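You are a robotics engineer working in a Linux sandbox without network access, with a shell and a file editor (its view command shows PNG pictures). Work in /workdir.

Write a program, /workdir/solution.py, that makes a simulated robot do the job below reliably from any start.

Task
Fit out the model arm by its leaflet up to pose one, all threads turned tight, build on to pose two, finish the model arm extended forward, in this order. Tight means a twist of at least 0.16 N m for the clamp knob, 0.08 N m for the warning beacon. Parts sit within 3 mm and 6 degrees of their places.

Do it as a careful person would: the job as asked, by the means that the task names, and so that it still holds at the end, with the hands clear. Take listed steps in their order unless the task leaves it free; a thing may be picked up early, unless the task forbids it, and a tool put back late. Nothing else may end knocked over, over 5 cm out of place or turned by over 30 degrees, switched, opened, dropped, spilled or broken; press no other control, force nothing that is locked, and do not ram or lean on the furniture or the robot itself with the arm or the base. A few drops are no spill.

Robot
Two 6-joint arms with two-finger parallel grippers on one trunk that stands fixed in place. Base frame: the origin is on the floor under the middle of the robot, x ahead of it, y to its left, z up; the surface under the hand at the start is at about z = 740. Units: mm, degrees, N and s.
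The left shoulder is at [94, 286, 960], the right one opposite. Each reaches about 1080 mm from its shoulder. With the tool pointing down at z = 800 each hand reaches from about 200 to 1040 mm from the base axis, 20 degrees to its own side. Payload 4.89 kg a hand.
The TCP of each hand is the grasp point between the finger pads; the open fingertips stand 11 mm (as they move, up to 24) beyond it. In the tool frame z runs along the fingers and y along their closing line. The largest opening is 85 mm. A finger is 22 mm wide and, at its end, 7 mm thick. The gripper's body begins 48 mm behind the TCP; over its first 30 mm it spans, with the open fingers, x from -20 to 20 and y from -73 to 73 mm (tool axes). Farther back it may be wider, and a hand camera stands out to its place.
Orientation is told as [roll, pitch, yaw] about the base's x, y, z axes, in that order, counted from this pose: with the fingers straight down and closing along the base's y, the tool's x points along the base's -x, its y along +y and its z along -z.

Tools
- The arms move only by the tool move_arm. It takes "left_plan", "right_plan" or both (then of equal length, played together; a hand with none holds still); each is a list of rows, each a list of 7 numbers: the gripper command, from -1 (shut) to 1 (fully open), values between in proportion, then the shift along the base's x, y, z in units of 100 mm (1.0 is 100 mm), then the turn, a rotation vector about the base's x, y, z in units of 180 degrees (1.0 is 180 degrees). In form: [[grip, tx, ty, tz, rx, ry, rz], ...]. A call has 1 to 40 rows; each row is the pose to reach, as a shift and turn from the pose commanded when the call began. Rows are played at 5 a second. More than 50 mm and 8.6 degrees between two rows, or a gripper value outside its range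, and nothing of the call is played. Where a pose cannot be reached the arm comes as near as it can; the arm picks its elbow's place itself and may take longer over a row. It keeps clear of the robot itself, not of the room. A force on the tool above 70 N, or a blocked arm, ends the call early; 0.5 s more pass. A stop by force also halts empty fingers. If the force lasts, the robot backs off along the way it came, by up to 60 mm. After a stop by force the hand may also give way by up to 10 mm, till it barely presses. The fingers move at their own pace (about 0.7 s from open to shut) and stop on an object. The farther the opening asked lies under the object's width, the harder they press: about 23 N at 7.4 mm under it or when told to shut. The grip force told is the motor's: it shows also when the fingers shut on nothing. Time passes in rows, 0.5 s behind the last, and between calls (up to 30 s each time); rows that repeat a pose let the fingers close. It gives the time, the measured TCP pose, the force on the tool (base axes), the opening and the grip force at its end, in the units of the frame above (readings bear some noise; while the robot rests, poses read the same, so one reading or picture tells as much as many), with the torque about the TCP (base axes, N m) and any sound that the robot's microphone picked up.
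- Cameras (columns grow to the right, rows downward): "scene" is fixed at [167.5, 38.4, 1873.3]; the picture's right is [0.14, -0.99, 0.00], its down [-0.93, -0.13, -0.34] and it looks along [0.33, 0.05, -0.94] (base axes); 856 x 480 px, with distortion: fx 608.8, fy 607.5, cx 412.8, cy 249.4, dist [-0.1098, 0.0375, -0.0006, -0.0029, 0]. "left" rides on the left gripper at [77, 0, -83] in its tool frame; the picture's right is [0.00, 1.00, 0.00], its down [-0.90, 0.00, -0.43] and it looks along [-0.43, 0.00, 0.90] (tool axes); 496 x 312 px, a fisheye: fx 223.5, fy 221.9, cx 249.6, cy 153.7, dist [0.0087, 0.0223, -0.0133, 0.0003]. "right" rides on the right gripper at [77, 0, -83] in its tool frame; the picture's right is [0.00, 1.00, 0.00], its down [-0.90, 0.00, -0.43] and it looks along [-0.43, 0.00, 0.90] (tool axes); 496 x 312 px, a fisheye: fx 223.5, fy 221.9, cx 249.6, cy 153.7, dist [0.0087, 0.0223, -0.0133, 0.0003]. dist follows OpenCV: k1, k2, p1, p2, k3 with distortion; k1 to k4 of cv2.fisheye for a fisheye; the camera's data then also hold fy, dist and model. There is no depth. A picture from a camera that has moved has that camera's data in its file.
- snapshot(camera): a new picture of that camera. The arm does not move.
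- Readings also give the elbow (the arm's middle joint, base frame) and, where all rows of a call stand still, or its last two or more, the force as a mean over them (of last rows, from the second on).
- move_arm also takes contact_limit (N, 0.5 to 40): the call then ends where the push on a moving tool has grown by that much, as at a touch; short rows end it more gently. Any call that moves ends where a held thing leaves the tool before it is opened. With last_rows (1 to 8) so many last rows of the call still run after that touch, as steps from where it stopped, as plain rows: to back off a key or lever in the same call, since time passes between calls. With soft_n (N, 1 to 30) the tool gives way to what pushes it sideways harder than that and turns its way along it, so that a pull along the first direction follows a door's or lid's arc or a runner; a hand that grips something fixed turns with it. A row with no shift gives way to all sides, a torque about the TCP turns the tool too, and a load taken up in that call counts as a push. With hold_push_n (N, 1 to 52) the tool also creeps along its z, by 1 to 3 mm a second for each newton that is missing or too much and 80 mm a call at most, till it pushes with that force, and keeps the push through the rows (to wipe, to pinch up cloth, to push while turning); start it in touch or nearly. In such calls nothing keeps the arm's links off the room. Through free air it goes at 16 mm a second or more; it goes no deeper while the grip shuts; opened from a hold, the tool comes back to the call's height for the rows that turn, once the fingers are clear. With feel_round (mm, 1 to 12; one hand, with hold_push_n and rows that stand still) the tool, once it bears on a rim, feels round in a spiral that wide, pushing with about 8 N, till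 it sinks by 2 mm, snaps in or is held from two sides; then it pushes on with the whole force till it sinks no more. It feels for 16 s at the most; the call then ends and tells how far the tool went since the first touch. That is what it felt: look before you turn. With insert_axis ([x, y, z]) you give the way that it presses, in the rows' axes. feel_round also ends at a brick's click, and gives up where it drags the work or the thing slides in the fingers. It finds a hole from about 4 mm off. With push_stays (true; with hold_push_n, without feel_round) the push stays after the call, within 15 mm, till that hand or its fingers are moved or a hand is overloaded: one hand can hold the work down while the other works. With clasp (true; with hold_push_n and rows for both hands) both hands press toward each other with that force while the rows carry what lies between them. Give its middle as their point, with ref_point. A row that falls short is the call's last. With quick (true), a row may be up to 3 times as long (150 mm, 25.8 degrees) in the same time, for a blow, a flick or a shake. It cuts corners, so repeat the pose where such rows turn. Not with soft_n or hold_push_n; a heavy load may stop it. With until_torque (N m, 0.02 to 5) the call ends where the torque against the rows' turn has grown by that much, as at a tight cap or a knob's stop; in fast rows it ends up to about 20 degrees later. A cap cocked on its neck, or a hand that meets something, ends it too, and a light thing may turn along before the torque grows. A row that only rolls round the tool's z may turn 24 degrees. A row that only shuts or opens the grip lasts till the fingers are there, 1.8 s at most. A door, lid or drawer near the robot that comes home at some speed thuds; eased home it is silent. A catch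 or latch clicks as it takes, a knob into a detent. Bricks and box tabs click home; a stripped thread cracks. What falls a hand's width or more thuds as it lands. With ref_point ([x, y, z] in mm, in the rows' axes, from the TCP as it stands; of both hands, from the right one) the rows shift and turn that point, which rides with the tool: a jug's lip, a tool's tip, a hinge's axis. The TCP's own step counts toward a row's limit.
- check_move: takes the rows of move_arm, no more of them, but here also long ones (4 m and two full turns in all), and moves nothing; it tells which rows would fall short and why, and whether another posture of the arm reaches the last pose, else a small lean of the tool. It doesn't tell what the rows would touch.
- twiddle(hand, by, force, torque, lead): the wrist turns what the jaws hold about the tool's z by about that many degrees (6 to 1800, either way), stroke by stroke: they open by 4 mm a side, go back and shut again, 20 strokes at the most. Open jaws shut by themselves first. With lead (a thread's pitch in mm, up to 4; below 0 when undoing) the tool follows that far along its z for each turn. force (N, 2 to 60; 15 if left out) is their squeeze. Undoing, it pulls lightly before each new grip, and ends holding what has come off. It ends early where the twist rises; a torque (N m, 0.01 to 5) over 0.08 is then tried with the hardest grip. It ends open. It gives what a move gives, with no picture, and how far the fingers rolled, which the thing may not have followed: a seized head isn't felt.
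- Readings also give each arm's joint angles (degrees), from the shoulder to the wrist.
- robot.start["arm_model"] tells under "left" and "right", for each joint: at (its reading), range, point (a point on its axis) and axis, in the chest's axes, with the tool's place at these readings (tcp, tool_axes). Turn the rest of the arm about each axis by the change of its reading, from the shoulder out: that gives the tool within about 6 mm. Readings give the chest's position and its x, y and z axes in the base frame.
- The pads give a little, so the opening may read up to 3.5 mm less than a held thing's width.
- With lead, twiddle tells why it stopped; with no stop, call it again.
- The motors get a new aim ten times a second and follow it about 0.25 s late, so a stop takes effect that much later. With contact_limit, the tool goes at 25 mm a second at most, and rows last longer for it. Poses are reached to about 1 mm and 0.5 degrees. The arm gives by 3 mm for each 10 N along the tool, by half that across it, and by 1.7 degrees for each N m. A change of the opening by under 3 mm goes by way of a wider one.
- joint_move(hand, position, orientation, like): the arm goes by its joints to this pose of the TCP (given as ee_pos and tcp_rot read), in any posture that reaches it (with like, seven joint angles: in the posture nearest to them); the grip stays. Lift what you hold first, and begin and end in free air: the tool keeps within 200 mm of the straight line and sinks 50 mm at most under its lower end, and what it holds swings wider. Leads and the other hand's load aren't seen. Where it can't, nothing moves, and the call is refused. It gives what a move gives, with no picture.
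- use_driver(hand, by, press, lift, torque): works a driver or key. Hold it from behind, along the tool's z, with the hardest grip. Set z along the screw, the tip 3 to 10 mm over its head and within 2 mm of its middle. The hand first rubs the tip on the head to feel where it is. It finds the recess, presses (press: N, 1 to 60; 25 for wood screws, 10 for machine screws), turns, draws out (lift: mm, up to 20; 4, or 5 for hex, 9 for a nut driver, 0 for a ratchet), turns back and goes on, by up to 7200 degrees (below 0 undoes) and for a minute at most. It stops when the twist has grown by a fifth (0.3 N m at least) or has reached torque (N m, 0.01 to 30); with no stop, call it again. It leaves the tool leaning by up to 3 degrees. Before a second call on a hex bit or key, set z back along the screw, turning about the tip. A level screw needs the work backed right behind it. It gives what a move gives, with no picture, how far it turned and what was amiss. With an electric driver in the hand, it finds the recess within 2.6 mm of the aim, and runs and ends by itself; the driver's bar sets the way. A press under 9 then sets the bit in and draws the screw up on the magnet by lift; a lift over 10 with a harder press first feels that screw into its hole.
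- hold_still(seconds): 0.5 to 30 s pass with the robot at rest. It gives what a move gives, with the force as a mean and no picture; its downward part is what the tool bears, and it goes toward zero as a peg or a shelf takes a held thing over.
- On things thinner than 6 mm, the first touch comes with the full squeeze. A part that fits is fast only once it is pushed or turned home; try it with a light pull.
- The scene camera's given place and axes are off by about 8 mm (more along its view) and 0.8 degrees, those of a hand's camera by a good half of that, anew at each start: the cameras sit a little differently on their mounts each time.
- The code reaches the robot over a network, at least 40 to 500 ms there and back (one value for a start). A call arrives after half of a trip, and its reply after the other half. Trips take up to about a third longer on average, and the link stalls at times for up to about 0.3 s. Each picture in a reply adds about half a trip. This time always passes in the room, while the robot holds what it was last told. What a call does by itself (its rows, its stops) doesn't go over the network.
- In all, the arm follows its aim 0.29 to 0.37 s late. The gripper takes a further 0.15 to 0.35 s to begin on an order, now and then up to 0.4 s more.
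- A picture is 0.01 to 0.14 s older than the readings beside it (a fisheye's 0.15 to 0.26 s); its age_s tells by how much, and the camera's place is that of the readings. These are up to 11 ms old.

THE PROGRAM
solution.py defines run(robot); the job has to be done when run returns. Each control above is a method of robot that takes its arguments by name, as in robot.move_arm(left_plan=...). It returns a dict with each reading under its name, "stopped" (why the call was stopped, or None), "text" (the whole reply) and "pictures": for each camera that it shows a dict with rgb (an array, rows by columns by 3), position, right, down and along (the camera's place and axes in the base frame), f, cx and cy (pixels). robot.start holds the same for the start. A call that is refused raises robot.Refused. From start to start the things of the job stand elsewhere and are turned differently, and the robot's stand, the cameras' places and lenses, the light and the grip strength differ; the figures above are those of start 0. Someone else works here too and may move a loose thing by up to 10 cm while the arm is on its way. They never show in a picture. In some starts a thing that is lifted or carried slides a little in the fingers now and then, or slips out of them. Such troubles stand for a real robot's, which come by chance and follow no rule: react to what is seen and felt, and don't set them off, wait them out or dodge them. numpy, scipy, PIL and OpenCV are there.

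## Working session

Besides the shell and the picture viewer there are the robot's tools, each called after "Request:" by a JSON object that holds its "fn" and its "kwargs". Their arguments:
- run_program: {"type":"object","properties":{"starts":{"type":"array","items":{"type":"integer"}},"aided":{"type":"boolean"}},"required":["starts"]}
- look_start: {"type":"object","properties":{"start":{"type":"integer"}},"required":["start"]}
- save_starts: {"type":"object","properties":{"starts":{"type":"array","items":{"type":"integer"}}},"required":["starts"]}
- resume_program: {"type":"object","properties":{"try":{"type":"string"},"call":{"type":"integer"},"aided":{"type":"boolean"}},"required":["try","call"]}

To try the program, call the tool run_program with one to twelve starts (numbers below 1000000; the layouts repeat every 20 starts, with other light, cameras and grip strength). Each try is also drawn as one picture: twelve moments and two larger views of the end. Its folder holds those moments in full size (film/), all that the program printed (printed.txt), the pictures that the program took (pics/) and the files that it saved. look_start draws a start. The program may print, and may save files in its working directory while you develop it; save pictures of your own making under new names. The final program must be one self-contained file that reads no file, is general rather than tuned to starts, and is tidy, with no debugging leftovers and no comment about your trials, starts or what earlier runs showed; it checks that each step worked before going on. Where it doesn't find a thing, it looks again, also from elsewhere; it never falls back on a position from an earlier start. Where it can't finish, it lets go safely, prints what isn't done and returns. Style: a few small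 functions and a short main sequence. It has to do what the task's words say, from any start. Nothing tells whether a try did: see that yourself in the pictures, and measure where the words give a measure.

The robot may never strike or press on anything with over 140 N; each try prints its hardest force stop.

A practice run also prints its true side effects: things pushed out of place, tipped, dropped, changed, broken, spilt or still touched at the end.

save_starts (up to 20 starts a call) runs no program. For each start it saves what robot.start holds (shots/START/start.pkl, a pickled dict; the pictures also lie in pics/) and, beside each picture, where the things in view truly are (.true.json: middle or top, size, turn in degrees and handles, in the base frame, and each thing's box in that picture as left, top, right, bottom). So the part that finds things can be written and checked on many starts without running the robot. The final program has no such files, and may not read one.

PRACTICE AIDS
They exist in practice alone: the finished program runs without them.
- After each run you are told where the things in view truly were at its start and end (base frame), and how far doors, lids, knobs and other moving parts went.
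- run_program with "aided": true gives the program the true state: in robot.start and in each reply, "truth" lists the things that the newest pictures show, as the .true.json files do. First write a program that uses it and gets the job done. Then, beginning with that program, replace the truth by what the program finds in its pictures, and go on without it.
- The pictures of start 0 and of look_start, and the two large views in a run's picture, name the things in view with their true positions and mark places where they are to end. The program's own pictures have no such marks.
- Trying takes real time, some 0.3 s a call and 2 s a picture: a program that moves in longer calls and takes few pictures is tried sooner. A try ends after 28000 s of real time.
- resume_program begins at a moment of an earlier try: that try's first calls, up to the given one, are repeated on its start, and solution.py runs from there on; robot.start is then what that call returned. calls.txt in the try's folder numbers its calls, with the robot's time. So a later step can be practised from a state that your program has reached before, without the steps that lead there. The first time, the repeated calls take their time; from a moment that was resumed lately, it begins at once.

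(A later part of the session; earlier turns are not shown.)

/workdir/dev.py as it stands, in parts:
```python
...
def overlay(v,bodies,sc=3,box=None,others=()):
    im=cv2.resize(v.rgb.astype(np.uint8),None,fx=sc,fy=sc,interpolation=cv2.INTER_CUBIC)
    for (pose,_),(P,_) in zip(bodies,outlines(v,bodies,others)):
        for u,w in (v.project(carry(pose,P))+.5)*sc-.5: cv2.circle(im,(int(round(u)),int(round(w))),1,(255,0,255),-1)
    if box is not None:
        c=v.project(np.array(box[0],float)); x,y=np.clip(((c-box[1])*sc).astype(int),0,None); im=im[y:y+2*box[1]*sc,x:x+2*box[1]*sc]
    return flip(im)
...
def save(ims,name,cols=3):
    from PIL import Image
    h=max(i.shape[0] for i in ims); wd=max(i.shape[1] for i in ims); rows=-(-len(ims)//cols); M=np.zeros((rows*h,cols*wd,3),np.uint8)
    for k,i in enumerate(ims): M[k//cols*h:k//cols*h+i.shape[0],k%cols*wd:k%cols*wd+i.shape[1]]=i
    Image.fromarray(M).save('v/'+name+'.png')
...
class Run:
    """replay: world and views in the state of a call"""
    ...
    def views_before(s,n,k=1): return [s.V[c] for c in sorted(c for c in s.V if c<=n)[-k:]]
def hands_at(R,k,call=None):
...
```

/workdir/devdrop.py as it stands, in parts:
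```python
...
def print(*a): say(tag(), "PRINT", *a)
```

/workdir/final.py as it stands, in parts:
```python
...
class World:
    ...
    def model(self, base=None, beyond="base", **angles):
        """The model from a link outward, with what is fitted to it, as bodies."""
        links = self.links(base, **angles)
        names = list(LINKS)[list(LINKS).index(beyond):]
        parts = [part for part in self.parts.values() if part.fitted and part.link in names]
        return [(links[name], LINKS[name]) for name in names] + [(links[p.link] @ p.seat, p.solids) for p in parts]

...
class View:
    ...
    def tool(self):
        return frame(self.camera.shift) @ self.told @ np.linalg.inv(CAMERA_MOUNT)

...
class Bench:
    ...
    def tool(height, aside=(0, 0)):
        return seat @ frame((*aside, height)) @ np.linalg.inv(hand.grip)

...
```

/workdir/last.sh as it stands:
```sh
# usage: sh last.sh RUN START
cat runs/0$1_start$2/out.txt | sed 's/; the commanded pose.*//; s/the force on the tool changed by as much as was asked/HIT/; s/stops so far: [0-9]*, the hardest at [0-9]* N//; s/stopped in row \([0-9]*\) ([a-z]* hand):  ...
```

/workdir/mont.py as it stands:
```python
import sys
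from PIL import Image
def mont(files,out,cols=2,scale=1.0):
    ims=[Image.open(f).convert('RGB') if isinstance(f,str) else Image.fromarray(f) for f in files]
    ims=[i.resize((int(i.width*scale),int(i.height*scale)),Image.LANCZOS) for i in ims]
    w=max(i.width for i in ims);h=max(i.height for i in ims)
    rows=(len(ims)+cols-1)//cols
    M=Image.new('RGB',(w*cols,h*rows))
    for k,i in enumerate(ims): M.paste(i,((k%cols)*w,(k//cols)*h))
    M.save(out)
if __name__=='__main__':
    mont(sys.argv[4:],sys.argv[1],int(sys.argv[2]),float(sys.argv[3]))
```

```bash
cd /workdir && cat devlog.py devtrace.py devdrop.py; cat t6.py; cat dev.py
```

```text
# ======== development wrapper
import pickle, time, traceback
np.set_printoptions(precision=2, suppress=True, linewidth=170)
OUT = open("out.txt", "w")
LOG = []
STATES = []
def say(*a): OUT.write(" ".join(map(str, a)) + "\n"); OUT.flush()
class Logger:
    def __init__(s, robot):
        s.r = robot; s.start = robot.start; s.Refused = robot.Refused; s.n = 0; s.time = robot.start.get("time_s", 0); s.truth = robot.start.get("truth")
        LOG.append(("start", {}, robot.start))
    def __getattr__(s, name):
        f = getattr(s.r, name)
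        def g(**k):
            s.n += 1
            o = f(**k); LOG.append((name, k, o)); s.time = o.get("time_s", s.time); s.truth = o.get("truth", s.truth)
            return o
        return g
def dump():
    import zlib
    open("log.z", "wb").write(zlib.compress(pickle.dumps(LOG), 1))
    open("states.z", "wb").write(zlib.compress(pickle.dumps(STATES), 1))

# ---- tracing
import functools as _ft, os
RB = [None]
BENCH = [None]
SEAT = [None]
def _short(o, h):
    extra = " ".join(l for l in o["text"].split("\n") if not l.startswith(("left_", "right_", "chest", "time_s", "left joints", "right joints")))
    return f"F {np.array(o[h+'_wrist_force'])} gap {o[h+'_finger_gap']} " + extra.split("; the commanded")[0]
def tag(): return f"{RB[0].n:4d} {RB[0].time:4.0f}"
def true_of(name, near=None):
    c = [t for t in (RB[0].truth or []) if t["name"] in name]
    if near is not None: c.sort(key=lambda t: np.linalg.norm(t["centre"] - near))
    return c[0] if c else None
def versus(part, pose):
    c = carry(pose, [part.centre])[0]; t = true_of(part.name, c)
    return "" if t is None else f"err {(c - t['centre']).round(1)} y{t['yaw']:.0f} t{t['tilt']}"
def slid(p, g, v):
    c = carry(v.tool @ g, [p.centre])[0]; t = true_of(p.name, c)
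    if t is None: return ""
    d = (t["centre"] - c) @ v.tool[:3, :3]; dt = t["tilt"] - np.degrees(np.arccos(np.clip((v.tool @ g)[2, 2], -1, 1)))
    return f"SLID {d.round(1)} {dt:.0f}" if np.hypot(d[0], d[2]) > 2.6 or abs(dt) > 2.5 else ""
def trace(name, after, owner=None):
    f = getattr(owner, name) if owner else globals()[name]
    def g(*a, **k):
        r = f(*a, **k)
        try: s = after(r, *a, **k)
        except Exception as e: s = "trace failed " + repr(e)
        if s is not None: say(tag(), name, s)
        return r
    setattr(owner, name, g) if owner else globals().__setitem__(name, g)
def rpy_of(T): return Rotation.from_matrix(T[:3,:3]*[-1,1,-1]).as_euler('xyz',degrees=True).round()
def true_angles():
    d = {t["name"].split()[-1]: t["now"] for t in (RB[0].truth or []) if "now" in t and "model" in t["name"]}
    return np.array([d.get("turret", np.nan) - 30] + [d.get(j, np.nan) for j in ("shoulder", "elbow", "wrist")])
def _call(r, h, tool, **k):
    o = h.reading
    if r or "heard" in o["text"] or "reach" in o["text"] or tool == "twiddle" or k.get("contact_limit") in (4.5, 6.5, 8, 13, 22) and h.held:
        ht = ""
        if h.held is not None and SEAT[0] is not None: ht = "rel " + str((np.linalg.inv(SEAT[0]) @ h.pose @ h.grip)[:3, 3].round(1))
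        return f"{h.side[0]} {k.get('contact_limit', '' if tool == 'move_arm' else tool)} {ht} {_short(o, h.side)}"
def _seat(r, w, p, v):
    SEAT[0] = r
    return f"{len(v)} d {(np.linalg.inv(w.seat(p)) @ r)[:3,3].round(1)} {angle_between(w.seat(p), r):.1f}"
def state():
    b = BENCH[0]; w = b.world
    return copy.deepcopy(dict(base=w.base, angles=w.angles, apart=w.apart.astype(np.float16), cur=b.hand.side, parts={n: {k: v for k, v in vars(p).items() if k in ("pose", "fitted", "dropped", "perched", "not_at", "misses", "moves")} for n, p in w.parts.items()},
        hands={h.side: dict(cam={k: getattr(h.camera, k) for k in ("mount", "shift", "white")}, held=h.held and h.held.name, **{k: getattr(h, k) for k in ("bias", "opening", "grip", "goal", "aim", "allowance")}) for h in b.hands}))
def mark(name, owner=None):
    f = getattr(owner, name) if owner else globals()[name]
    def g(*a, **k):
        s = state()
        if STATES: s.pop("apart")
        STATES.append((RB[0].n, name, s)); return f(*a, **k)
    setattr(owner, name, g) if owner else globals().__setitem__(name, g)
trace("call", _call, Hand)
trace("calibrate", lambda r, w, v, *a, **k: None if len(v) < 10 else f"{r:.2f} {w.base[:3,3]} {np.array(list(w.angles.values()))} {[c.mount for c in dict.fromkeys(x.camera for x in v)]} {v[7].camera.shift}")
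trace("spot_parts", lambda r, w, v: " ".join(f"{p.name[:3]}:" + ("None" if p.pose is None else "%d,%d,t%d" % (*p.pose[:2,3].round(), np.degrees(np.arccos(np.clip(p.pose[2,2],-1,1))))) for p in w.loose()))
trace("take", lambda r, h, p, g, *v: f"== {p.name} {h.side} {rpy_of(h.pose)} gap {h.gap}")
trace("choose_hold", lambda r, H, j, a: f"== {j} {a} " + ("None" if r is None else f"{r[0].side} {r[1][:3,2]} {r[1][:3,3]}"))
trace("measure_loose", lambda r, w, p, v: f"{r} yaw {np.degrees(np.arctan2(p.pose[1,1],p.pose[0,1])):.0f} {versus(p, p.pose)}")
trace("measure_held", lambda r, p, g, v, *a: f"{rpy_of(v.tool)} d {(carry(r,[p.centre])-carry(g,[p.centre]))[0].round(1)} {turn_between(g, r)[1]:.1f} {versus(p, v.tool@r)} {slid(p, g, v)}")
trace("measure_joints", lambda r, w, v, *a: f"{np.array(list(w.angles.values())).round(1)} true {true_angles()}")
trace("measure_seat", _seat)
trace("measure_seated", lambda r, w, p, v: f"{p.name} {r if r is None else round(r,2)} {versus(p, w.seat(p))}")
for _n in ("fit_part", "turn_joint", "take", "sight_seat", "check_held", "measure_seated", "measure_joints", "measure_loose", "search_loose", "spot_parts", "free_hand"): mark(_n) if _n != "spot_parts" else None
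_init = Bench.__init__
def _bench_init(s, robot):
    _init(s, robot); BENCH[0] = s
Bench.__init__ = _bench_init
_run = run
def run(robot):
    RB[0] = Logger(robot)
    try: _run(RB[0])
    except Exception: say(tag(), traceback.format_exc()[-900:]); print("CRASH", traceback.format_exc()[-120:])
    finally: say(tag(), "end cpu", time.process_time()); dump()
def print(*a):
    import builtins; builtins.print(*a); say(tag(), "PRINT", *a)
trace("shows_bore", lambda r, v, p: None if r and p[2,2] > 0.5 or not r and p[2,2] < -0.5 else f"{r} z {p[:3,2]}")

# ---- rehearsal of drops (development only)
import random
RNG = random.Random()
DROPPED = set()
P_DROP = 0.3
_go = Hand.go
def _go_drop(h, path, **k):
    p = h.held
    if p is not None and h.holding and p.name not in DROPPED and len(path) > 4:
        DROPPED.add(p.name)
        if RNG.random() < P_DROP:
            i = RNG.randrange(0, len(path) - 2)
            if i: h.follow(path[:i])
            say(tag(), "DROP", p.name, "at", carry(h.pose @ h.grip, [p.centre])[0].round())
            h.opening = min(h.gap + 25, 85)
            h.follow(path[i:i + 2]); h.open(0)
            raise Trouble("rehearsed drop")
    return _go(h, path, **k)
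Hand.go = _go_drop
_search = search_loose
def search_loose(world, part, views, rests=()):
    t = true_of(part.name, part.place)
    _search(world, part, views, rests)
    if rests and t is not None:
        say(tag(), "REST", part.name, "own %.0f true %s" % (np.degrees(np.arccos(np.clip(part.pose[2, 2], -1, 1))), t["tilt"]), t["centre"], t["yaw"])
NEEDS = {"yellow motor": ["white encoder"], "green motor": ["orange encoder"], "force sensor": ["model hand"]}
def _run(robot):
    RNG.seed(str(robot.start["left_ee_pos"]) + str(robot.start["right_wrist_force"]) + "a")
    bench = Bench(robot); bench.survey(); skipped = []
    for count in range(len(STEPS)):
        if STEPS[count] in skipped: continue
        try: work_through(bench, [s for s in STEPS[:count + 1] if s not in skipped], 9)
        except Trouble as e:
            skipped += [STEPS[count]] + NEEDS.get(STEPS[count], []); say(tag(), "SKIP", STEPS[count])
    withdraw(bench)
    import builtins; builtins.print("skipped", skipped)
def print(*a): say(tag(), "PRINT", *a)
import glob,re,sys
for d in sorted(glob.glob('runs/0%s_start*'%sys.argv[1])):
    cur=None; out=[]
    for l in open(d+'/out.txt'):
        m=re.search(r'take == (.*?) (left|right)',l)
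        if m: cur=m.group(1)
        if cur in('force sensor','model hand'):
            if 'measure_seat ' in l: out.append('| '+cur[:3]+' '+re.sub(r'\s+',' ',l.split(' d ')[1].split(']')[0].strip())+']')
            m=re.search(r'call . 4.5 rel \[(.*?)\]',l)
            if m: out.append('%.1f'%float(m.group(1).split()[2]))
            if 'snap' in l: out.append('SNAP')
            if 'PRINT' in l: out.append('P:'+l.split()[-2]+l.split()[-1])
    print(d[5:],' '.join(out)[:420])
from final import *
import pickle, json, glob, time
from mont import mont
np.set_printoptions(precision=2,suppress=True,linewidth=170)
def truth_pose(part,t):
    R=spin(t['yaw'])@frame(turn=(t['tilt'],0,0))
    mid=(part.corners.min(0)+part.corners.max(0))/2
    return frame(t['centre'])@R@frame(-mid)
def truth_world(things,w=None):
    w=w or World(740.0); knobs=['rear clamp knob','front clamp knob']
    for t in things:
        n=t['name']
        if n=='clamp knob': n=knobs.pop(0)
        if n in w.parts: w.parts[n].pose=truth_pose(w.parts[n],t)
        if n in('model arm shoulder','model arm turret'): w.base=frame((*t['pivot'][:2],740))
    return w
def start_truth(s):
    T={}
    for c in ('left','right','scene'):
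        for t in json.load(open(f'shots/{s}/pics/000_{c}.true.json'))['things']: T[t['name'],tuple(t['centre'])]=t
    return list(T.values())
PAL=np.array([(60,0,60),(120,170,130),(0,0,0),(230,230,230),(255,0,0),(255,140,0),(255,255,0),(0,200,0),(0,0,255),(160,0,255)],np.uint8)
def load(run,start=""):
    import zlib
    return pickle.loads(zlib.decompress(open(glob.glob(f'runs/{run:03d}_start{start if start!="" else "*"}')[0]+'/log.z','rb').read()))
def flip(im): return np.ascontiguousarray(im[::-1,::-1]).astype(np.uint8)
def views_from(L):
    st=L[0][2]; cams={h:Camera(st['pictures'][h]) for h in('left','right')}; last=st; V=[]
    for i,(n,k,o) in enumerate(L[1:]):
        if n=='snapshot':
            if k['camera']!='scene':
                v=View(o['pictures'][k['camera']],cams[k['camera']],min(85,last[k['camera']+'_finger_gap'])); v.side=k['camera']; v.call=i+1; v.truth=o.get('truth'); v.last=last; V.append(v)
        elif 'left_ee_pos' in o: last=o
    return V,cams
def overlay(v,bodies,sc=3,box=None,others=()):
    im=cv2.resize(v.rgb.astype(np.uint8),None,fx=sc,fy=sc,interpolation=cv2.INTER_CUBIC)
    for (pose,_),(P,_) in zip(bodies,outlines(v,bodies,others)):
        for u,w in (v.project(carry(pose,P))+.5)*sc-.5: cv2.circle(im,(int(round(u)),int(round(w))),1,(255,0,255),-1)
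    if box is not None:
        c=v.project(np.array(box[0],float)); x,y=np.clip(((c-box[1])*sc).astype(int),0,None); im=im[y:y+2*box[1]*sc,x:x+2*box[1]*sc]
    return flip(im)
class FakeRobot:
    def __init__(s,start): s.start=start
def rpy_of(T): return Rotation.from_matrix(T[:3,:3]*[-1,1,-1]).as_euler('xyz',degrees=True).round()
ORDER=["rear clamp knob","front clamp knob","red motor","stop button","warning beacon",("waist",0),"yellow motor","white encoder",("shoulder",60),"green motor","orange encoder",("elbow",60),"blue motor",("wrist",-30),"force sensor","model hand"]
def setup(run,start):
    """views with the run's own calibration"""
    import re
    L=load(run,start); V,cams=views_from(L); w=World(740.0)
    line=[l for l in open(f'runs/{run:03d}_start{start}/out.txt') if ' calibrate ' in l][-1]
    A=[np.array(re.split(r'[ ,]+',m.strip()),float) for m in re.findall(r'\[([-0-9., ]+)\]',line)]
    w.base=frame(A[0]); w.angles=dict(zip(w.angles,A[1])); cams['left'].mount=A[2]; cams['right'].mount=A[3]; cams['right'].shift=A[4]
    for v in V[:8]: v.colours
    return L,{v.call:v for v in V},cams,w
def tpose(v,w,name):
    p=w.parts[name]; t=[t for t in v.truth if t['name'] in name][0]; return truth_pose(p,t)
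def save(ims,name,cols=3):
    from PIL import Image
    h=max(i.shape[0] for i in ims); wd=max(i.shape[1] for i in ims); rows=-(-len(ims)//cols); M=np.zeros((rows*h,cols*wd,3),np.uint8)
    for k,i in enumerate(ims): M[k//cols*h:k//cols*h+i.shape[0],k%cols*wd:k%cols*wd+i.shape[1]]=i
    Image.fromarray(M).save('v/'+name+'.png')
def states(run,start):
    import zlib
    return pickle.loads(zlib.decompress(open(f'runs/{run:03d}_start{start}/states.z','rb').read()))
class Run:
    """replay: world and views in the state of a call"""
    def __init__(s,run,start):
        s.L=load(run,start); V,s.cams=views_from(s.L); s.V={v.call:v for v in V}; s.S=states(run,start)
    def at(s,k):
        n,name,st=s.S[k]; w=World(740.0); w.base=st['base'].copy(); w.angles=dict(st['angles'])
        ap=[x[2]['apart'] for x in s.S[:k+1] if 'apart' in x[2]]
        w.apart=ap[-1].astype(np.float32)
        for nm,d in st['parts'].items():
            for a,b in d.items(): setattr(w.parts[nm],a,copy.deepcopy(b))
        for h,d in st['hands'].items():
            for a,b in d['cam'].items(): setattr(s.cams[h],a,b)
        return w,st
    def idx(s,name): return [k for k,x in enumerate(s.S) if x[1]==name]
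    def view_after(s,n): return s.V[min(c for c in s.V if c>n)]
    def views_before(s,n,k=1): return [s.V[c] for c in sorted(c for c in s.V if c<=n)[-k:]]
def hands_at(R,k,call=None):
    w,s=R.at(k); n=call or R.S[k][0]; H=[]
    last=[o for _,_,o in R.L[:n+1] if 'left_ee_pos' in o][-1]
    for side in('left','right'):
        h=Hand(FakeRobot(R.L[0][2]),side,w); d=s['hands'][side]; h.camera=R.cams[side]; h.reading=last
        for a in d:
            if a not in('cam','held'): setattr(h,a,d[a])
        h.held=w.parts[d['held']] if d['held'] else None; H.append(h)
    return w,H,H[s['cur']=='right']
def case(d):
    """world, part and views of a saved drop"""
    st=d['st']; w=World(740.0); w.base=st['base'].copy(); w.angles=dict(st['angles']); w.apart=d['apart'].astype(np.float32)
    for nm,x in st['parts'].items():
        for a,b in x.items(): setattr(w.parts[nm],a,copy.deepcopy(b))
    V=[]
    for x in d['V']:
        cam=_CAMS.get((d['run'],d['s'],x['side'])) or _CAMS.setdefault((d['run'],d['s'],x['side']),Camera(d['pics'][x['side']]))
        for a,b in st['hands'][x['side']]['cam'].items(): setattr(cam,a,b)
        v=View(d['pics'][x['side']],cam,x['gap']); v.rgb=x['rgb'].astype(np.float32); v.told=x['told']; v.truth=x['truth']; V.append(v)
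    return w,w.parts[d['name']],V
_CAMS={}
def crop(v,c,bodies=(),r=40,sc=3,text=''):
    im=overlay(v,list(bodies),sc=sc,box=(c,r))
    im=np.ascontiguousarray(im).copy() if im.size else np.zeros((2*r*sc,2*r*sc,3),np.uint8)
    if text: cv2.putText(im,text,(3,13),0,0.45,(0,0,0),3); cv2.putText(im,text,(3,13),0,0.45,(255,255,255),1)
    return im
def true_angles(v):
    d={t["name"].split()[-1]:t["now"] for t in v.truth if "now" in t and "model" in t["name"]}
    return dict(waist=d.get("turret",np.nan)-30,**{j:d.get(j,np.nan) for j in("shoulder","elbow","wrist")})
```

```bash
cd /workdir && cp final.py solution.py && python3 t6.py 20 && python3 t6.py 19 && sh last.sh 20 21 | awk '/== force sensor/{f=1} f' | cut -c1-170 | head -90
```

```text
020_start21 | for [-0.4 -0. 0.7] 8.1 7.9 8.0 7.7 7.4 7.5 7.6 7.4 P:goon. | for [1.4 0. 0.3] 4.1 SNAP P:rehearseddrop. | mod [-0.3 0. -0.4] 8.5 8.6 8.6 8.5 8.3 8.5 7.8 7.5 P:goon. | mod [-0.2 -0. -0.3] 8.0 7.6 7.7 7.5 7.6 7.5 7.1 7.1 6.5 6.4 P:goon. | mod [-0.2 -0.1 -0.5] 8.4 8.4 8.4 7.7 8.1 8.1 7.8 7.6 P:goon. | mod [-0.3 -0.1 -0.5] 8.6 8.5 8.3 8.2 8.5 8.5 8.3 8.6 7.9 8.0 P:goon. | mod [-0.6 -0.1 -1.1] 7.8 8.5 8.7 8.9 8.8 8.7 7.
020_start22 | for [ 0.9 0. -0.3] 3.1 SNAP | mod [-0.5 -0. 0.1] 3.9 SNAP
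020_start24 P:measuredone. P:measuredone. | for [ 0.3 -0. 0.3] 6.9 7.0 6.6 6.4 6.1 5.8 5.7 5.5 P:clickhome. | for [ 0.1 -0. -0.6] 3.9 SNAP | mod [ 0.6 -0.1 -1.3] 3.4 SNAP
020_start26 P:rehearseddrop. | for [ 0.8 -0.1 0.8] 6.8 SNAP P:measuredone. P:measuredone. | mod [ 0.1 0.1 -1.1] 3.5 SNAP
020_start30 P:rehearseddrop. | for [ 1. -0. 0.] 7.2 7.2 3.0 SNAP | mod [ 0.4 0.1 -0.7] 3.7 SNAP
020_start35 P:rehearseddrop. | for [-0. -0.1 0.8] 7.4 7.5 7.2 7.4 7.2 7.4 7.4 6.3 P:goon. | for [ 0.2 -0. 0.1] 3.0 SNAP | mod [ 0.5 -0. 0.6] 3.1 SNAP
020_start36 P:rehearseddrop. | for [-0.5 -0. 0.] 8.4 2.3 SNAP | mod [-0.2 0. -1.1] 8.0 7.8 9.0 3.8 SNAP
020_start38 P:rehearseddrop. | for [ 0.1 -0. 0.6] 5.4 SNAP | mod [-0.1 -0. 0.3] 3.9 SNAP
020_start39 | for [ 0.4 0. -0.9] 3.8 SNAP | mod [ 0.4 -0. 0.4] 6.4 SNAP
020_start47 P:rehearseddrop. | for [-0.1 0. -0.5] 2.5 SNAP | mod [-0.1 0. -0.8] 3.7 SNAP
019_start1 | for [ 0.4 -0. 0.1] 3.7 SNAP P:rehearseddrop. | mod [ 1.4 1. -0.2] 9.0 8.6 8.8 8.9 8.6 8.6 8.4 8.2 P:goon. | mod [1.4 1.4 0.1] 8.5 8.4 8.5 8.1 8.4 8.4 8.1 8.3 7.8 7.7 P:goon. | mod [ 1.4 1.3 -0.1] 8.6 8.8 8.3 8.2 8.4 8.2 8.2 7.9 P:goon. | mod [ 1.4 1.3 -0.2] 8.7 8.5 8.5 8.5 8.5 8.4 8.4 8.4 8.0 8.4 P:goon. | mod [ 1.5 1. -0.3] 8.8 8.7 8.7 8.5 8.5 8.3 8.1 7.8 P:goon. | mod [ 1.4 1.4 -0.1] 8.5 8.5 8.6 8.6 8.5 8.5 8.5 7
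019_start10 | for [-0.2 -1.5 -0.1] 6.1 SNAP P:rehearseddrop. | mod [ 1.1 0.8 -0.8] 9.2 9.3 9.1 8.9 9.0 8.8 8.8 8.7 P:goon. | mod [ 1.1 -0.1 -1.3] 7.8 9.0 8.9 9.0 8.7 8.9 8.9 8.5 8.7 8.7 P:goon. | mod [ 0.3 -0.1 -1.] 13.2 12.3 11.9 11.5 10.9 11.7 12.2 11.8 P:goon. | mod [-0.4 1.7 -0.6] 11.1 10.6 11.3 12.1 12.1 11.7 10.9 8.5 8.3 8.3 P:goon. | mod [-0.2 0.6 -0.6] 10.2 12.4 11.0 11.4 11.9 11.8 9.0 8.7 P:goon. | mod [-0.4 0.8 -0.6] 8
019_start14 P:rehearseddrop. P:greenmotor. P:greenmotor. P:greenmotor. P:greenmotor. P:greenmotor. P:greenmotor. P:greenmotor. P:greenmotor. | for [ 0.2 -0.3 0.1] 3.9 SNAP P:nothome. | mod [ 0.2 -0.1 -0.3] 4.7 SNAP
019_start15 P:rehearseddrop. | for [-0.3 -0.7 -0.5] 3.3 SNAP | mod [ 0. -1.7 -0.3] 7.9 8.2 8.1 8.5 8.6 8.3 7.6 7.8 P:goon. | mod [-0.2 -1. -0.5] 6.7 8.1 8.8 8.7 8.8 8.6 8.6 8.6 5.7 SNAP
019_start16 P:rehearseddrop. | for [ 0.1 0.2 -0.1] 2.6 SNAP | mod [ 0.1 -0.6 -0.8] 2.8 SNAP
019_start17 | for [ 1.4 -0.1 -0.3] 3.1 SNAP | mod [ 0. -0.5 0.3] 3.3 SNAP
019_start18 P:rehearseddrop. P:rehearseddrop. P:forcesensor. P:forcesensor. P:forcesensor. P:forcesensor. P:forcesensor. P:forcesensor. P:forcesensor.
019_start19 | for [ 0.7 0.7 -0.7] 4.4 SNAP | mod [ 0.2 -0.7 -0.2] 3.5 SNAP
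019_start3 P:rehearseddrop. | for [ 0.5 0.2 -0.1] 3.3 SNAP | mod [ 0.2 -0.9 -0.3] 3.3 SNAP
019_start5 P:rehearseddrop. P:rehearseddrop.
019_start7 P:rehearseddrop. P:bluemotor. P:bluemotor. P:bluemotor. P:bluemotor. P:bluemotor. P:bluemotor. P:bluemotor. | for [-0.6 0.7 0.5] 6.8 SNAP P:rehearseddrop. | mod [-0.8 0.4 0.5] 4.5 SNAP
019_start9 | for [ 0.4 0.6 -0.2] 6.4 SNAP | mod [ 0.2 -1. -0.5] 3.5 SNAP
 564 1173 take == force sensor right [0 25 7] gap 35.9
 568 1178 held [-0 25 -15] d [-0 0.6 0] -0.0 err [-0.1 -0.5 1] y135 t0 
 570 1186 r 3 rel [-90 -1.2 172.2] F [0.3 0.1 0.3] gap 35.9 r9 HIT
 572 1189 choose_hold == shoulder 60 left [0.85 -0.4 -0.34] [-10.22 2.44 67.1]
 587 1224 joints [-0.9 58.7 0.2 -0.5] true [-0.9 58.7 0.1 0]
 590 1229 loose True yaw -103 err [-1.7 0.3 0.5] y-104 t90
 595 1239 loose True yaw -104 err [-1.7 0.2 0.7] y-104 t90
 597 1242 take == green motor left [0 -15 -14] gap 28.1
 599 1245 DROP green motor at [612 156 831]
 601 1248 PRINT Trying again: rehearsed drop.
 607 1256 joints [-0.8 58.8 0.2 -0] true [-0.9 58.7 0.1 0]
 607 1256 seated green motor None err [134.4 -44.6 123.2] y-62 t90
 634 1297 spot_parts gre:586,40,t90 ora:678,80,t0 blu:617,-39,t90 for:527,79,t0 mod:630,-154,t0
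 640 1312 REST green motor own 90 true 90 [602.0, 48.0, 754.0] -62.0
 640 1312 loose True yaw 117 err [-0.9 0.7 -0.3] y-62 t90
 645 1324 loose True yaw 117 err [-0.7 0.8 -0] y-62 t90
 647 1327 take == green motor right [0 15 27] gap 27.7
 658 1345 seat 2 d [0.4 -0.5 -0.4] 0.0
 661 1348 held [32 14 -172] d [-0 0.5 -0.2] 0.2 err [-1.8 -1.8 0.5] y89 t91 
 663 1354 r 6.5 rel [-0.1 -0.7 8.2] F [-0.7 -0.9 -1] gap 27.7 r14 HIT
 665 1359 r 8 rel [0.6 -0.8 -0.1] F [0 -1.4 0.2] gap 27.7 heard: snap r10 HIT
 674 1375 joints [-0.2 59 -0.2 0.3] true [-0.2 58.8 0.1 0.1]
 674 1375 seated green motor -0.27 err [-0.8 -0.1 -0.1] y90 t90
 678 1386 loose True yaw 90 err [-1.5 -0.2 0.7] y52 t0
 684 1401 loose True yaw 90 err [-1.2 -0.5 0.6] y52 t0
 686 1405 take == orange encoder left [-1 45 -165] gap 25.5
 697 1424 seat 2 d [-0 0.5 0.3] 0.2
 700 1427 held [-22 -43 15] d [0.3 0.2 -0] -0.0 err [-1 -0.3 1.1] y-90 t90 
 702 1433 l 6.5 rel [0.4 0 4.2] F [-0.1 0.4 1.4] gap 25.5 
 703 1435 l 8 rel [0.4 0.1 -0.4] F [-5.3 -1.8 0.4] gap 25.5 heard: snap
 711 1446 joints [0 59.2 -0.3 0.5] true [0 58.9 0.2 0.2]
 711 1446 seated orange encoder 0.22 err [-0.7 -0.4 0.6] y-90 t90
 711 1446 choose_hold == elbow 60 right [0.82 -0.57 -0] [8.73 4.39 55]
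 726 1484 joints [-0.2 59.9 58.8 0.8] true [-0.3 59.7 59.5 0.2]
 729 1489 loose True yaw -90 err [-1.2 -0.1 0.5] y-90 t90
 734 1498 loose True yaw -90 err [-1.2 0 0.7] y-90 t90
 736 1502 take == blue motor right [0 -20 -1] gap 19.9
 746 1516 seat 2 d [-0.2 0.8 0.5] 0.2
 749 1519 held [30 -18 -11] d [-0.1 0.1 0] -0.2 err [-0.6 -1.5 0.7] y-91 t90 
 751 1525 r 6.5 rel [0.3 -0.3 6.8] F [-3.8 -0.6 -1.8] gap 19.9 
 752 1528 r 8 rel [0.7 -0.7 -1] F [-0.2 -1.1 0.1] gap 19.9 heard: snap r10 HIT
 760 1539 joints [0 59.8 59.3 -0.9] true [0 59.7 59.5 0.3]
 760 1539 seated blue motor -0.08 err [-1.5 -0.1 0.5] y-90 t90
 760 1539 choose_hold == wrist -30 right [0.66 -0.66 -0.34] [9.55 5.45 34.8]
 773 1568 joints [-0.2 59.8 59.7 -33] true [-0.2 59.8 60 -30.1]
 776 1574 loose True yaw 136 err [-1.5 0.5 0.7] y134 t0
 781 1584 loose True yaw 135 err [-0.3 0 0.6] y134 t0
 783 1588 take == force sensor right [0 45 -45] gap 36.1
 793 1604 seat 2 d [-0.4 -0 0.7] 0.2
 796 1607 held [-0 -41 89] d [-0.1 0.2 0.2] 0.0 err [-0.8 -0.9 0.3] y-119 t86 
 798 1613 r 4.5 rel [0.3 0.3 8.1] F [-0.2 -0.3 -0.2] gap 36.1 r11 HIT
 800 1617 r 4.5 rel [0.4 -0.8 7.9] F [-0.3 -1.4 -1] gap 36.1 r11 HIT
 802 1621 r 4.5 rel [-1.7 -0.6 8] F [-0.3 -1.1 -0.7] gap 36.1 r11 HIT
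 804 1626 r 4.5 rel [-0.3 -0.6 7.7] F [-0.5 -0.2 0.7] gap 36.1 r12 HIT
 806 1630 r 4.5 rel [0.8 -1.6 7.4] F [0.5 -1 -0.6] gap 36.1 r13 HIT
 808 1635 r 4.5 rel [1.5 -0.9 7.5] F [0.4 -0.1 -0.4] gap 36.1 r11 HIT
 810 1639 r 4.5 rel [1.1 -0.1 7.6] F [0.5 -1.1 -0.1] gap 36.1 r11 HIT
 812 1644 r 4.5 rel [-0.8 -0.6 7.4] F [-0.1 -1.2 -0.4] gap 36.1 r12 HIT
 814 1646 PRINT Trying again: the force sensor does not go on.
 818 1656 held [-0 45 -90] d [-0.2 0.4 0.1] -0.0 err [-0.1 -1.2 0.1] y88 t0 
 820 1663 r 3 rel [-234.8 -83.9 -184.9] F [0.2 0.3 0.4] gap 36.1 r9 HIT
 828 1676 joints [-0 60.1 60.4 -30.5] true [0 60.1 60.5 -30.1]
 831 1682 loose True yaw 89 err [-1.3 -0.2 0.6] y88 t0
 836 1693 loose True yaw 89 err [-1.3 -0.3 0.9] y88 t0
 838 1696 take == force sensor right [0 -45 -1] gap 35.9
 848 1712 seat 2 d [1.4 0 0.3] 0.3
 851 1715 held [0 45 -90] d [0.2 0.2 0.2] 0.3 err [-0.9 -0.9 1.1] y0 t90 
 853 1722 r 4.5 rel [0 -0.4 4.1] F [-0.1 -0.8 -0.3] gap 35.9 
 854 1724 r 8 rel [-0.2 -0.5 0.7] F [-0.3 -0.6 -0.6] gap 35.9 heard: snap r8 HIT
 862 1737 joints [0 60.2 60.6 -30.8] true [0 60.2 60.7 -30.4]
 862 1737 seated force sensor -0.1 err [-1.5 -0.1 0.8] y0 t90
 865 1743 loose True yaw 155 err [-0.3 0.4 0.4] y-115 t0
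 870 1752 loose True yaw 156 err [0.4 0.1 0.4] y-115 t0
 872 1756 take == model hand right [-1 45 -25] gap 42.1
 874 1761 DROP model hand at [722 -190 822]
 876 1764 PRINT Trying again: rehearsed drop.
 882 1772 joints [0 60.2 60.6 -31.1] true [0 60.2 60.7 -30.4]
 882 1772 seated model hand None err [73.5 78.8 79.2] y-119 t90
 909 1813 spot_parts mod:727,-230,t90
 916 1846 REST model hand own 90 true 90 [710.0, -219.0, 753.0] -119.0
 916 1846 loose True yaw -30 err [-1.1 0.5 -0.1] y-119 t90
 921 1858 loose True yaw -30 err [-0.9 0.6 -0.2] y-119 t90
 923 1862 take == model hand right [-0 20 -30] gap 42.3
 933 1877 seat 2 d [-0.3 0 -0.4] 0.1
 936 1880 held [0 20 90] d [-1.1 0.5 -0.5] 0.1 err [-1.8 -0.4 0] y1 t90 
 938 1886 r 4.5 rel [-0 1.1 8.5] F [0.1 -0.6 0] gap 42.3 r10 HIT
 940 1891 r 4.5 rel [-0.2 -0.5 8.6] F [-0.2 -1.3 -1] gap 42.3 r12 HIT
 942 1895 r 4.5 rel [1.6 0.3 8.6] F [0.3 -0.7 -0.7] gap 42.3 r11 HIT
 944 1899 r 4.5 rel [0.5 0.2 8.5] F [0 -0.4 0.3] gap 42.3 r11 HIT
 946 1904 r 4.5 rel [-0.2 -0.3 8.3] F [0.7 -0.1 0.4] gap 42.3 r11 HIT
```

```bash
cd /workdir && sh last.sh 20 21 | awk '$1>=933' | grep -v "^ *[0-9]* [0-9]* r 4.5" | cut -c1-150 | head -70; ls runs/020_start21
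```

```text
 933 1877 seat 2 d [-0.3 0 -0.4] 0.1
 936 1880 held [0 20 90] d [-1.1 0.5 -0.5] 0.1 err [-1.8 -0.4 0] y1 t90 
 954 1920 PRINT Trying again: the model hand does not go on.
 957 1925 held [0 20 -0] d [-0.3 0.2 0.2] -0.4 err [-0.1 0.4 -0.9] y-90 t90 
 967 1944 joints [-0.1 60.7 62 -30.6] true [0 60.6 62.1 -29.6]
 973 1955 REST model hand own 90 true 90 [526.0, 80.0, 753.0] -90.0
 973 1955 loose True yaw 0 err [-1.1 -0.1 -0.1] y-90 t90
 978 1967 loose True yaw 0 err [-0.9 0 -0.2] y-90 t90
 980 1971 take == model hand right [0 20 0] gap 42.0
 990 1985 seat 2 d [-0.2 -0 -0.3] 0.0
 993 1988 held [0 18 90] d [-0.6 0.5 0.4] 0.0 err [-0.9 0.8 -0.8] y0 t92 
1018 2045 PRINT Trying again: the model hand does not go on.
1021 2050 held [-0 20 -0] d [-0.1 0.2 0.1] 0.1 err [0.3 0.1 -1.3] y-90 t90 
1031 2070 joints [-0 61.3 64.4 -29.9] true [0 61.3 64.5 -28.8]
1037 2080 REST model hand own 90 true 90 [525.0, 80.0, 753.0] -90.0
1037 2080 loose True yaw 0 err [-0.6 -0 0.1] y-90 t90
1042 2093 loose True yaw 0 err [-0.1 0.1 0] y-90 t90
1044 2097 take == model hand right [0 20 -0] gap 42.2
1054 2111 seat 2 d [-0.2 -0.1 -0.5] 0.0
1057 2114 held [-0 14 90] d [-0.4 0.5 0.2] -0.1 err [-1.1 -0.1 0.4] y0 t96 
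1075 2154 PRINT Trying again: the model hand does not go on.
1078 2159 held [-0 20 0] d [-0.2 0.2 0.1] -0.3 err [-0.2 -0.3 -0.5] y-89 t90 
1080 2167 r 3 rel [-235 -85.9 -185.2] F [0.4 -0.6 1.1] gap 42.2 r9 HIT
1088 2179 joints [-0 61.7 65.6 -28.7] true [0 61.7 65.7 -28.1]
1094 2189 REST model hand own 90 true 90 [525.0, 80.0, 753.0] -90.0
1094 2189 loose True yaw 1 err [-0.5 0.1 -0.3] y-90 t90
1099 2202 loose True yaw 1 err [-0.2 0 -0.1] y-90 t90
1101 2206 take == model hand right [0 20 0] gap 41.9
1111 2220 seat 2 d [-0.3 -0.1 -0.5] 0.1
1114 2223 held [-0 11 90] d [-0.7 0.5 0.2] -0.2 err [-1.1 0.3 -0.7] y0 t98 
1136 2273 PRINT Trying again: the model hand does not go on.
1139 2278 held [-0 20 -0] d [-0.2 0.2 0.1] -0.2 err [-0 -0.5 -1.1] y-90 t90 
1141 2286 r 3 rel [-234.8 -90.2 -179.7] F [0.6 0.1 1.3] gap 41.9 r9 HIT
1149 2297 joints [-0 62.2 66.6 -27.7] true [0 62.2 66.6 -27.3]
1155 2307 joints [0.1 62.3 66.5 -27.1] true [0 62.2 66.6 -27.3]
1155 2307 choose_hold == elbow 60 right [0.82 -0.57 -0] [8.73 4.39 45]
1168 2334 joints [0.1 62.5 60.9 -26.8] true [0 62.2 61.2 -27.2]
1174 2345 REST model hand own 90 true 90 [526.0, 80.0, 753.0] -90.0
1174 2345 loose True yaw -0 err [-1.4 -0.2 0.1] y-90 t90
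1179 2357 loose True yaw -0 err [-1.1 -0.2 0] y-90 t90
1181 2361 take == model hand right [0 20 -0] gap 42.1
1191 2375 seat 2 d [-0.6 -0.1 -1.1] 0.2
1194 2379 held [0 13 90] d [-0.5 0.5 0.3] -0.0 err [-1 -0.1 -1.4] y0 t97 
1212 2418 PRINT Trying again: the model hand does not go on.
1215 2423 held [-0 20 0] d [0.1 0.3 0.1] -0.1 err [-0.4 -0.6 -1.1] y-90 t90 
1225 2443 joints [-0.1 62.6 61.7 -27.1] true [-0.1 62.6 61.8 -26.8]
1231 2454 REST model hand own 90 true 90 [525.0, 80.0, 753.0] -90.0
1231 2454 loose True yaw 0 err [-0.9 0.2 0] y-90 t90
1236 2467 loose True yaw -0 err [-0.2 0.1 0.1] y-90 t90
1238 2471 take == model hand right [0 20 -0] gap 42.0
1248 2485 seat 2 d [-0.2 -0.1 -0.6] 0.1
1251 2489 held [-0 13 90] d [-0.3 0.5 0.3] 0.0 err [-1.6 0.7 -0.1] y0 t97 
1273 2538 PRINT Trying again: the model hand does not go on.
1276 2543 held [0 20 -0] d [-0.1 0.1 0.1] 0.1 err [-0.2 0.2 -0.3] y-90 t90 
1278 2551 r 3 rel [-234.5 -89.8 -184.1] F [-1 0.6 0.7] gap 42.0 r9 HIT
1286 2563 joints [-0 63.1 62.7 -27.2] true [0 63.1 62.8 -26.3]
1292 2574 REST model hand own 90 true 90 [526.0, 79.0, 753.0] -90.0
1292 2574 loose True yaw -0 err [-1.1 0.4 0.1] y-90 t90
1297 2587 loose True yaw -0 err [-0.9 0.4 0.1] y-90 t90
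1299 2591 take == model hand right [0 20 0] gap 42.1
1309 2605 seat 2 d [0.1 -0 -0.3] 0.0
1312 2608 held [0 11 90] d [-0.4 0.6 0.4] -0.0 err [-1.4 0 -0.2] y0 t99 
1330 2648 PRINT Trying again: the model hand does not go on.
1330 2648 SKIP model hand
1333 2653 held [-0 20 -0] d [-0.2 0.1 0.2] -0.2 err [0.1 0.3 -0.7] y-90 t90 
1335 2662 r 3 rel [-235.3 -90.8 -183.7] F [0.6 -0.7 1.2] gap 42.1 r9 HIT
1343 2673 joints [-0 63.4 63.4 -25.9] true [0 63.5 63.5 -25.7]
1345 2680 end cpu 181.600413984
calls.txt
film
film.png
log.z
out.txt
pics
printed.txt
solution.py
states.z
```

```bash
cd /workdir && cat > t.py <<'E'
from dev import *
R=Run(20,21)
ims=[]
for n in (930,936,993):
    k=max(i for i,x in enumerate(R.S) if x[0]<=n); w,H,h=hands_at(R,k)
    v=R.views_before(n)[0]; print(v.call, R.S[k][:2])
    p=w.parts['model hand']
    b=w.model()+[(v.tool@h.grip,p.solids)]
    ims.append(overlay(v,[],sc=2)); ims.append(overlay(v,b,sc=2))
save(ims,'a',2)
E
python3 t.py; sh last.sh 20 21 | awk '$1>=936 && $1<=1018' | grep "r 4.5" | cut -c1-150
```

```text
928 (924, 'sight_seat')
936 (934, 'check_held')
993 (991, 'check_held')
 938 1886 r 4.5 rel [-0 1.1 8.5] F [0.1 -0.6 0] gap 42.3 r10 HIT
 940 1891 r 4.5 rel [-0.2 -0.5 8.6] F [-0.2 -1.3 -1] gap 42.3 r12 HIT
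 942 1895 r 4.5 rel [1.6 0.3 8.6] F [0.3 -0.7 -0.7] gap 42.3 r11 HIT
 944 1899 r 4.5 rel [0.5 0.2 8.5] F [0 -0.4 0.3] gap 42.3 r11 HIT
 946 1904 r 4.5 rel [-0.2 -0.3 8.3] F [0.7 -0.1 0.4] gap 42.3 r11 HIT
 948 1908 r 4.5 rel [-1.2 -1.9 8.5] F [1 -1.2 -0.4] gap 42.3 r11 HIT
 950 1913 r 4.5 rel [-0.3 -2.1 7.8] F [0.5 0.2 -0.2] gap 42.3 r13 HIT
 952 1917 r 4.5 rel [-0.1 -2.9 7.5] F [0.3 -1.3 -0.7] gap 42.3 r11 HIT
 995 1994 r 4.5 rel [0.7 -0.6 8] F [-0.1 -0.7 -0.6] gap 42.0 r10 HIT
 997 1998 r 4.5 rel [-0.3 -0.5 7.6] F [0.8 0.2 -0.1] gap 42.0 r10 HIT
 999 2003 r 4.5 rel [1.9 -0.7 7.7] F [-0.5 -0.8 -0.6] gap 42.0 r15 HIT
1001 2008 r 4.5 rel [1.4 0.2 7.5] F [0 0.2 -1.3] gap 42.0 r13 HIT
1003 2012 r 4.5 rel [-0 1.5 7.6] F [0.1 -0.2 -1.2] gap 42.0 r13 HIT
1005 2017 r 4.5 rel [-2 0.5 7.5] F [0.3 -0.9 -0.1] gap 42.0 r12 HIT
1007 2021 r 4.5 rel [-2.2 -0.6 7.1] F [0.7 -1.3 -0.9] gap 42.0 r13 HIT
1009 2026 r 4.5 rel [-2 -3.8 7.1] F [-0.4 -0.8 0] gap 42.0 r14 HIT
1012 2034 r 4.5 rel [0.5 -4.8 6.5] F [-1 -3.2 -2.2] gap 42.0 
1015 2040 r 4.5 rel [1.5 -3.9 6.4] F [-0.1 -1 -1.2] gap 42.0 r15 HIT
```

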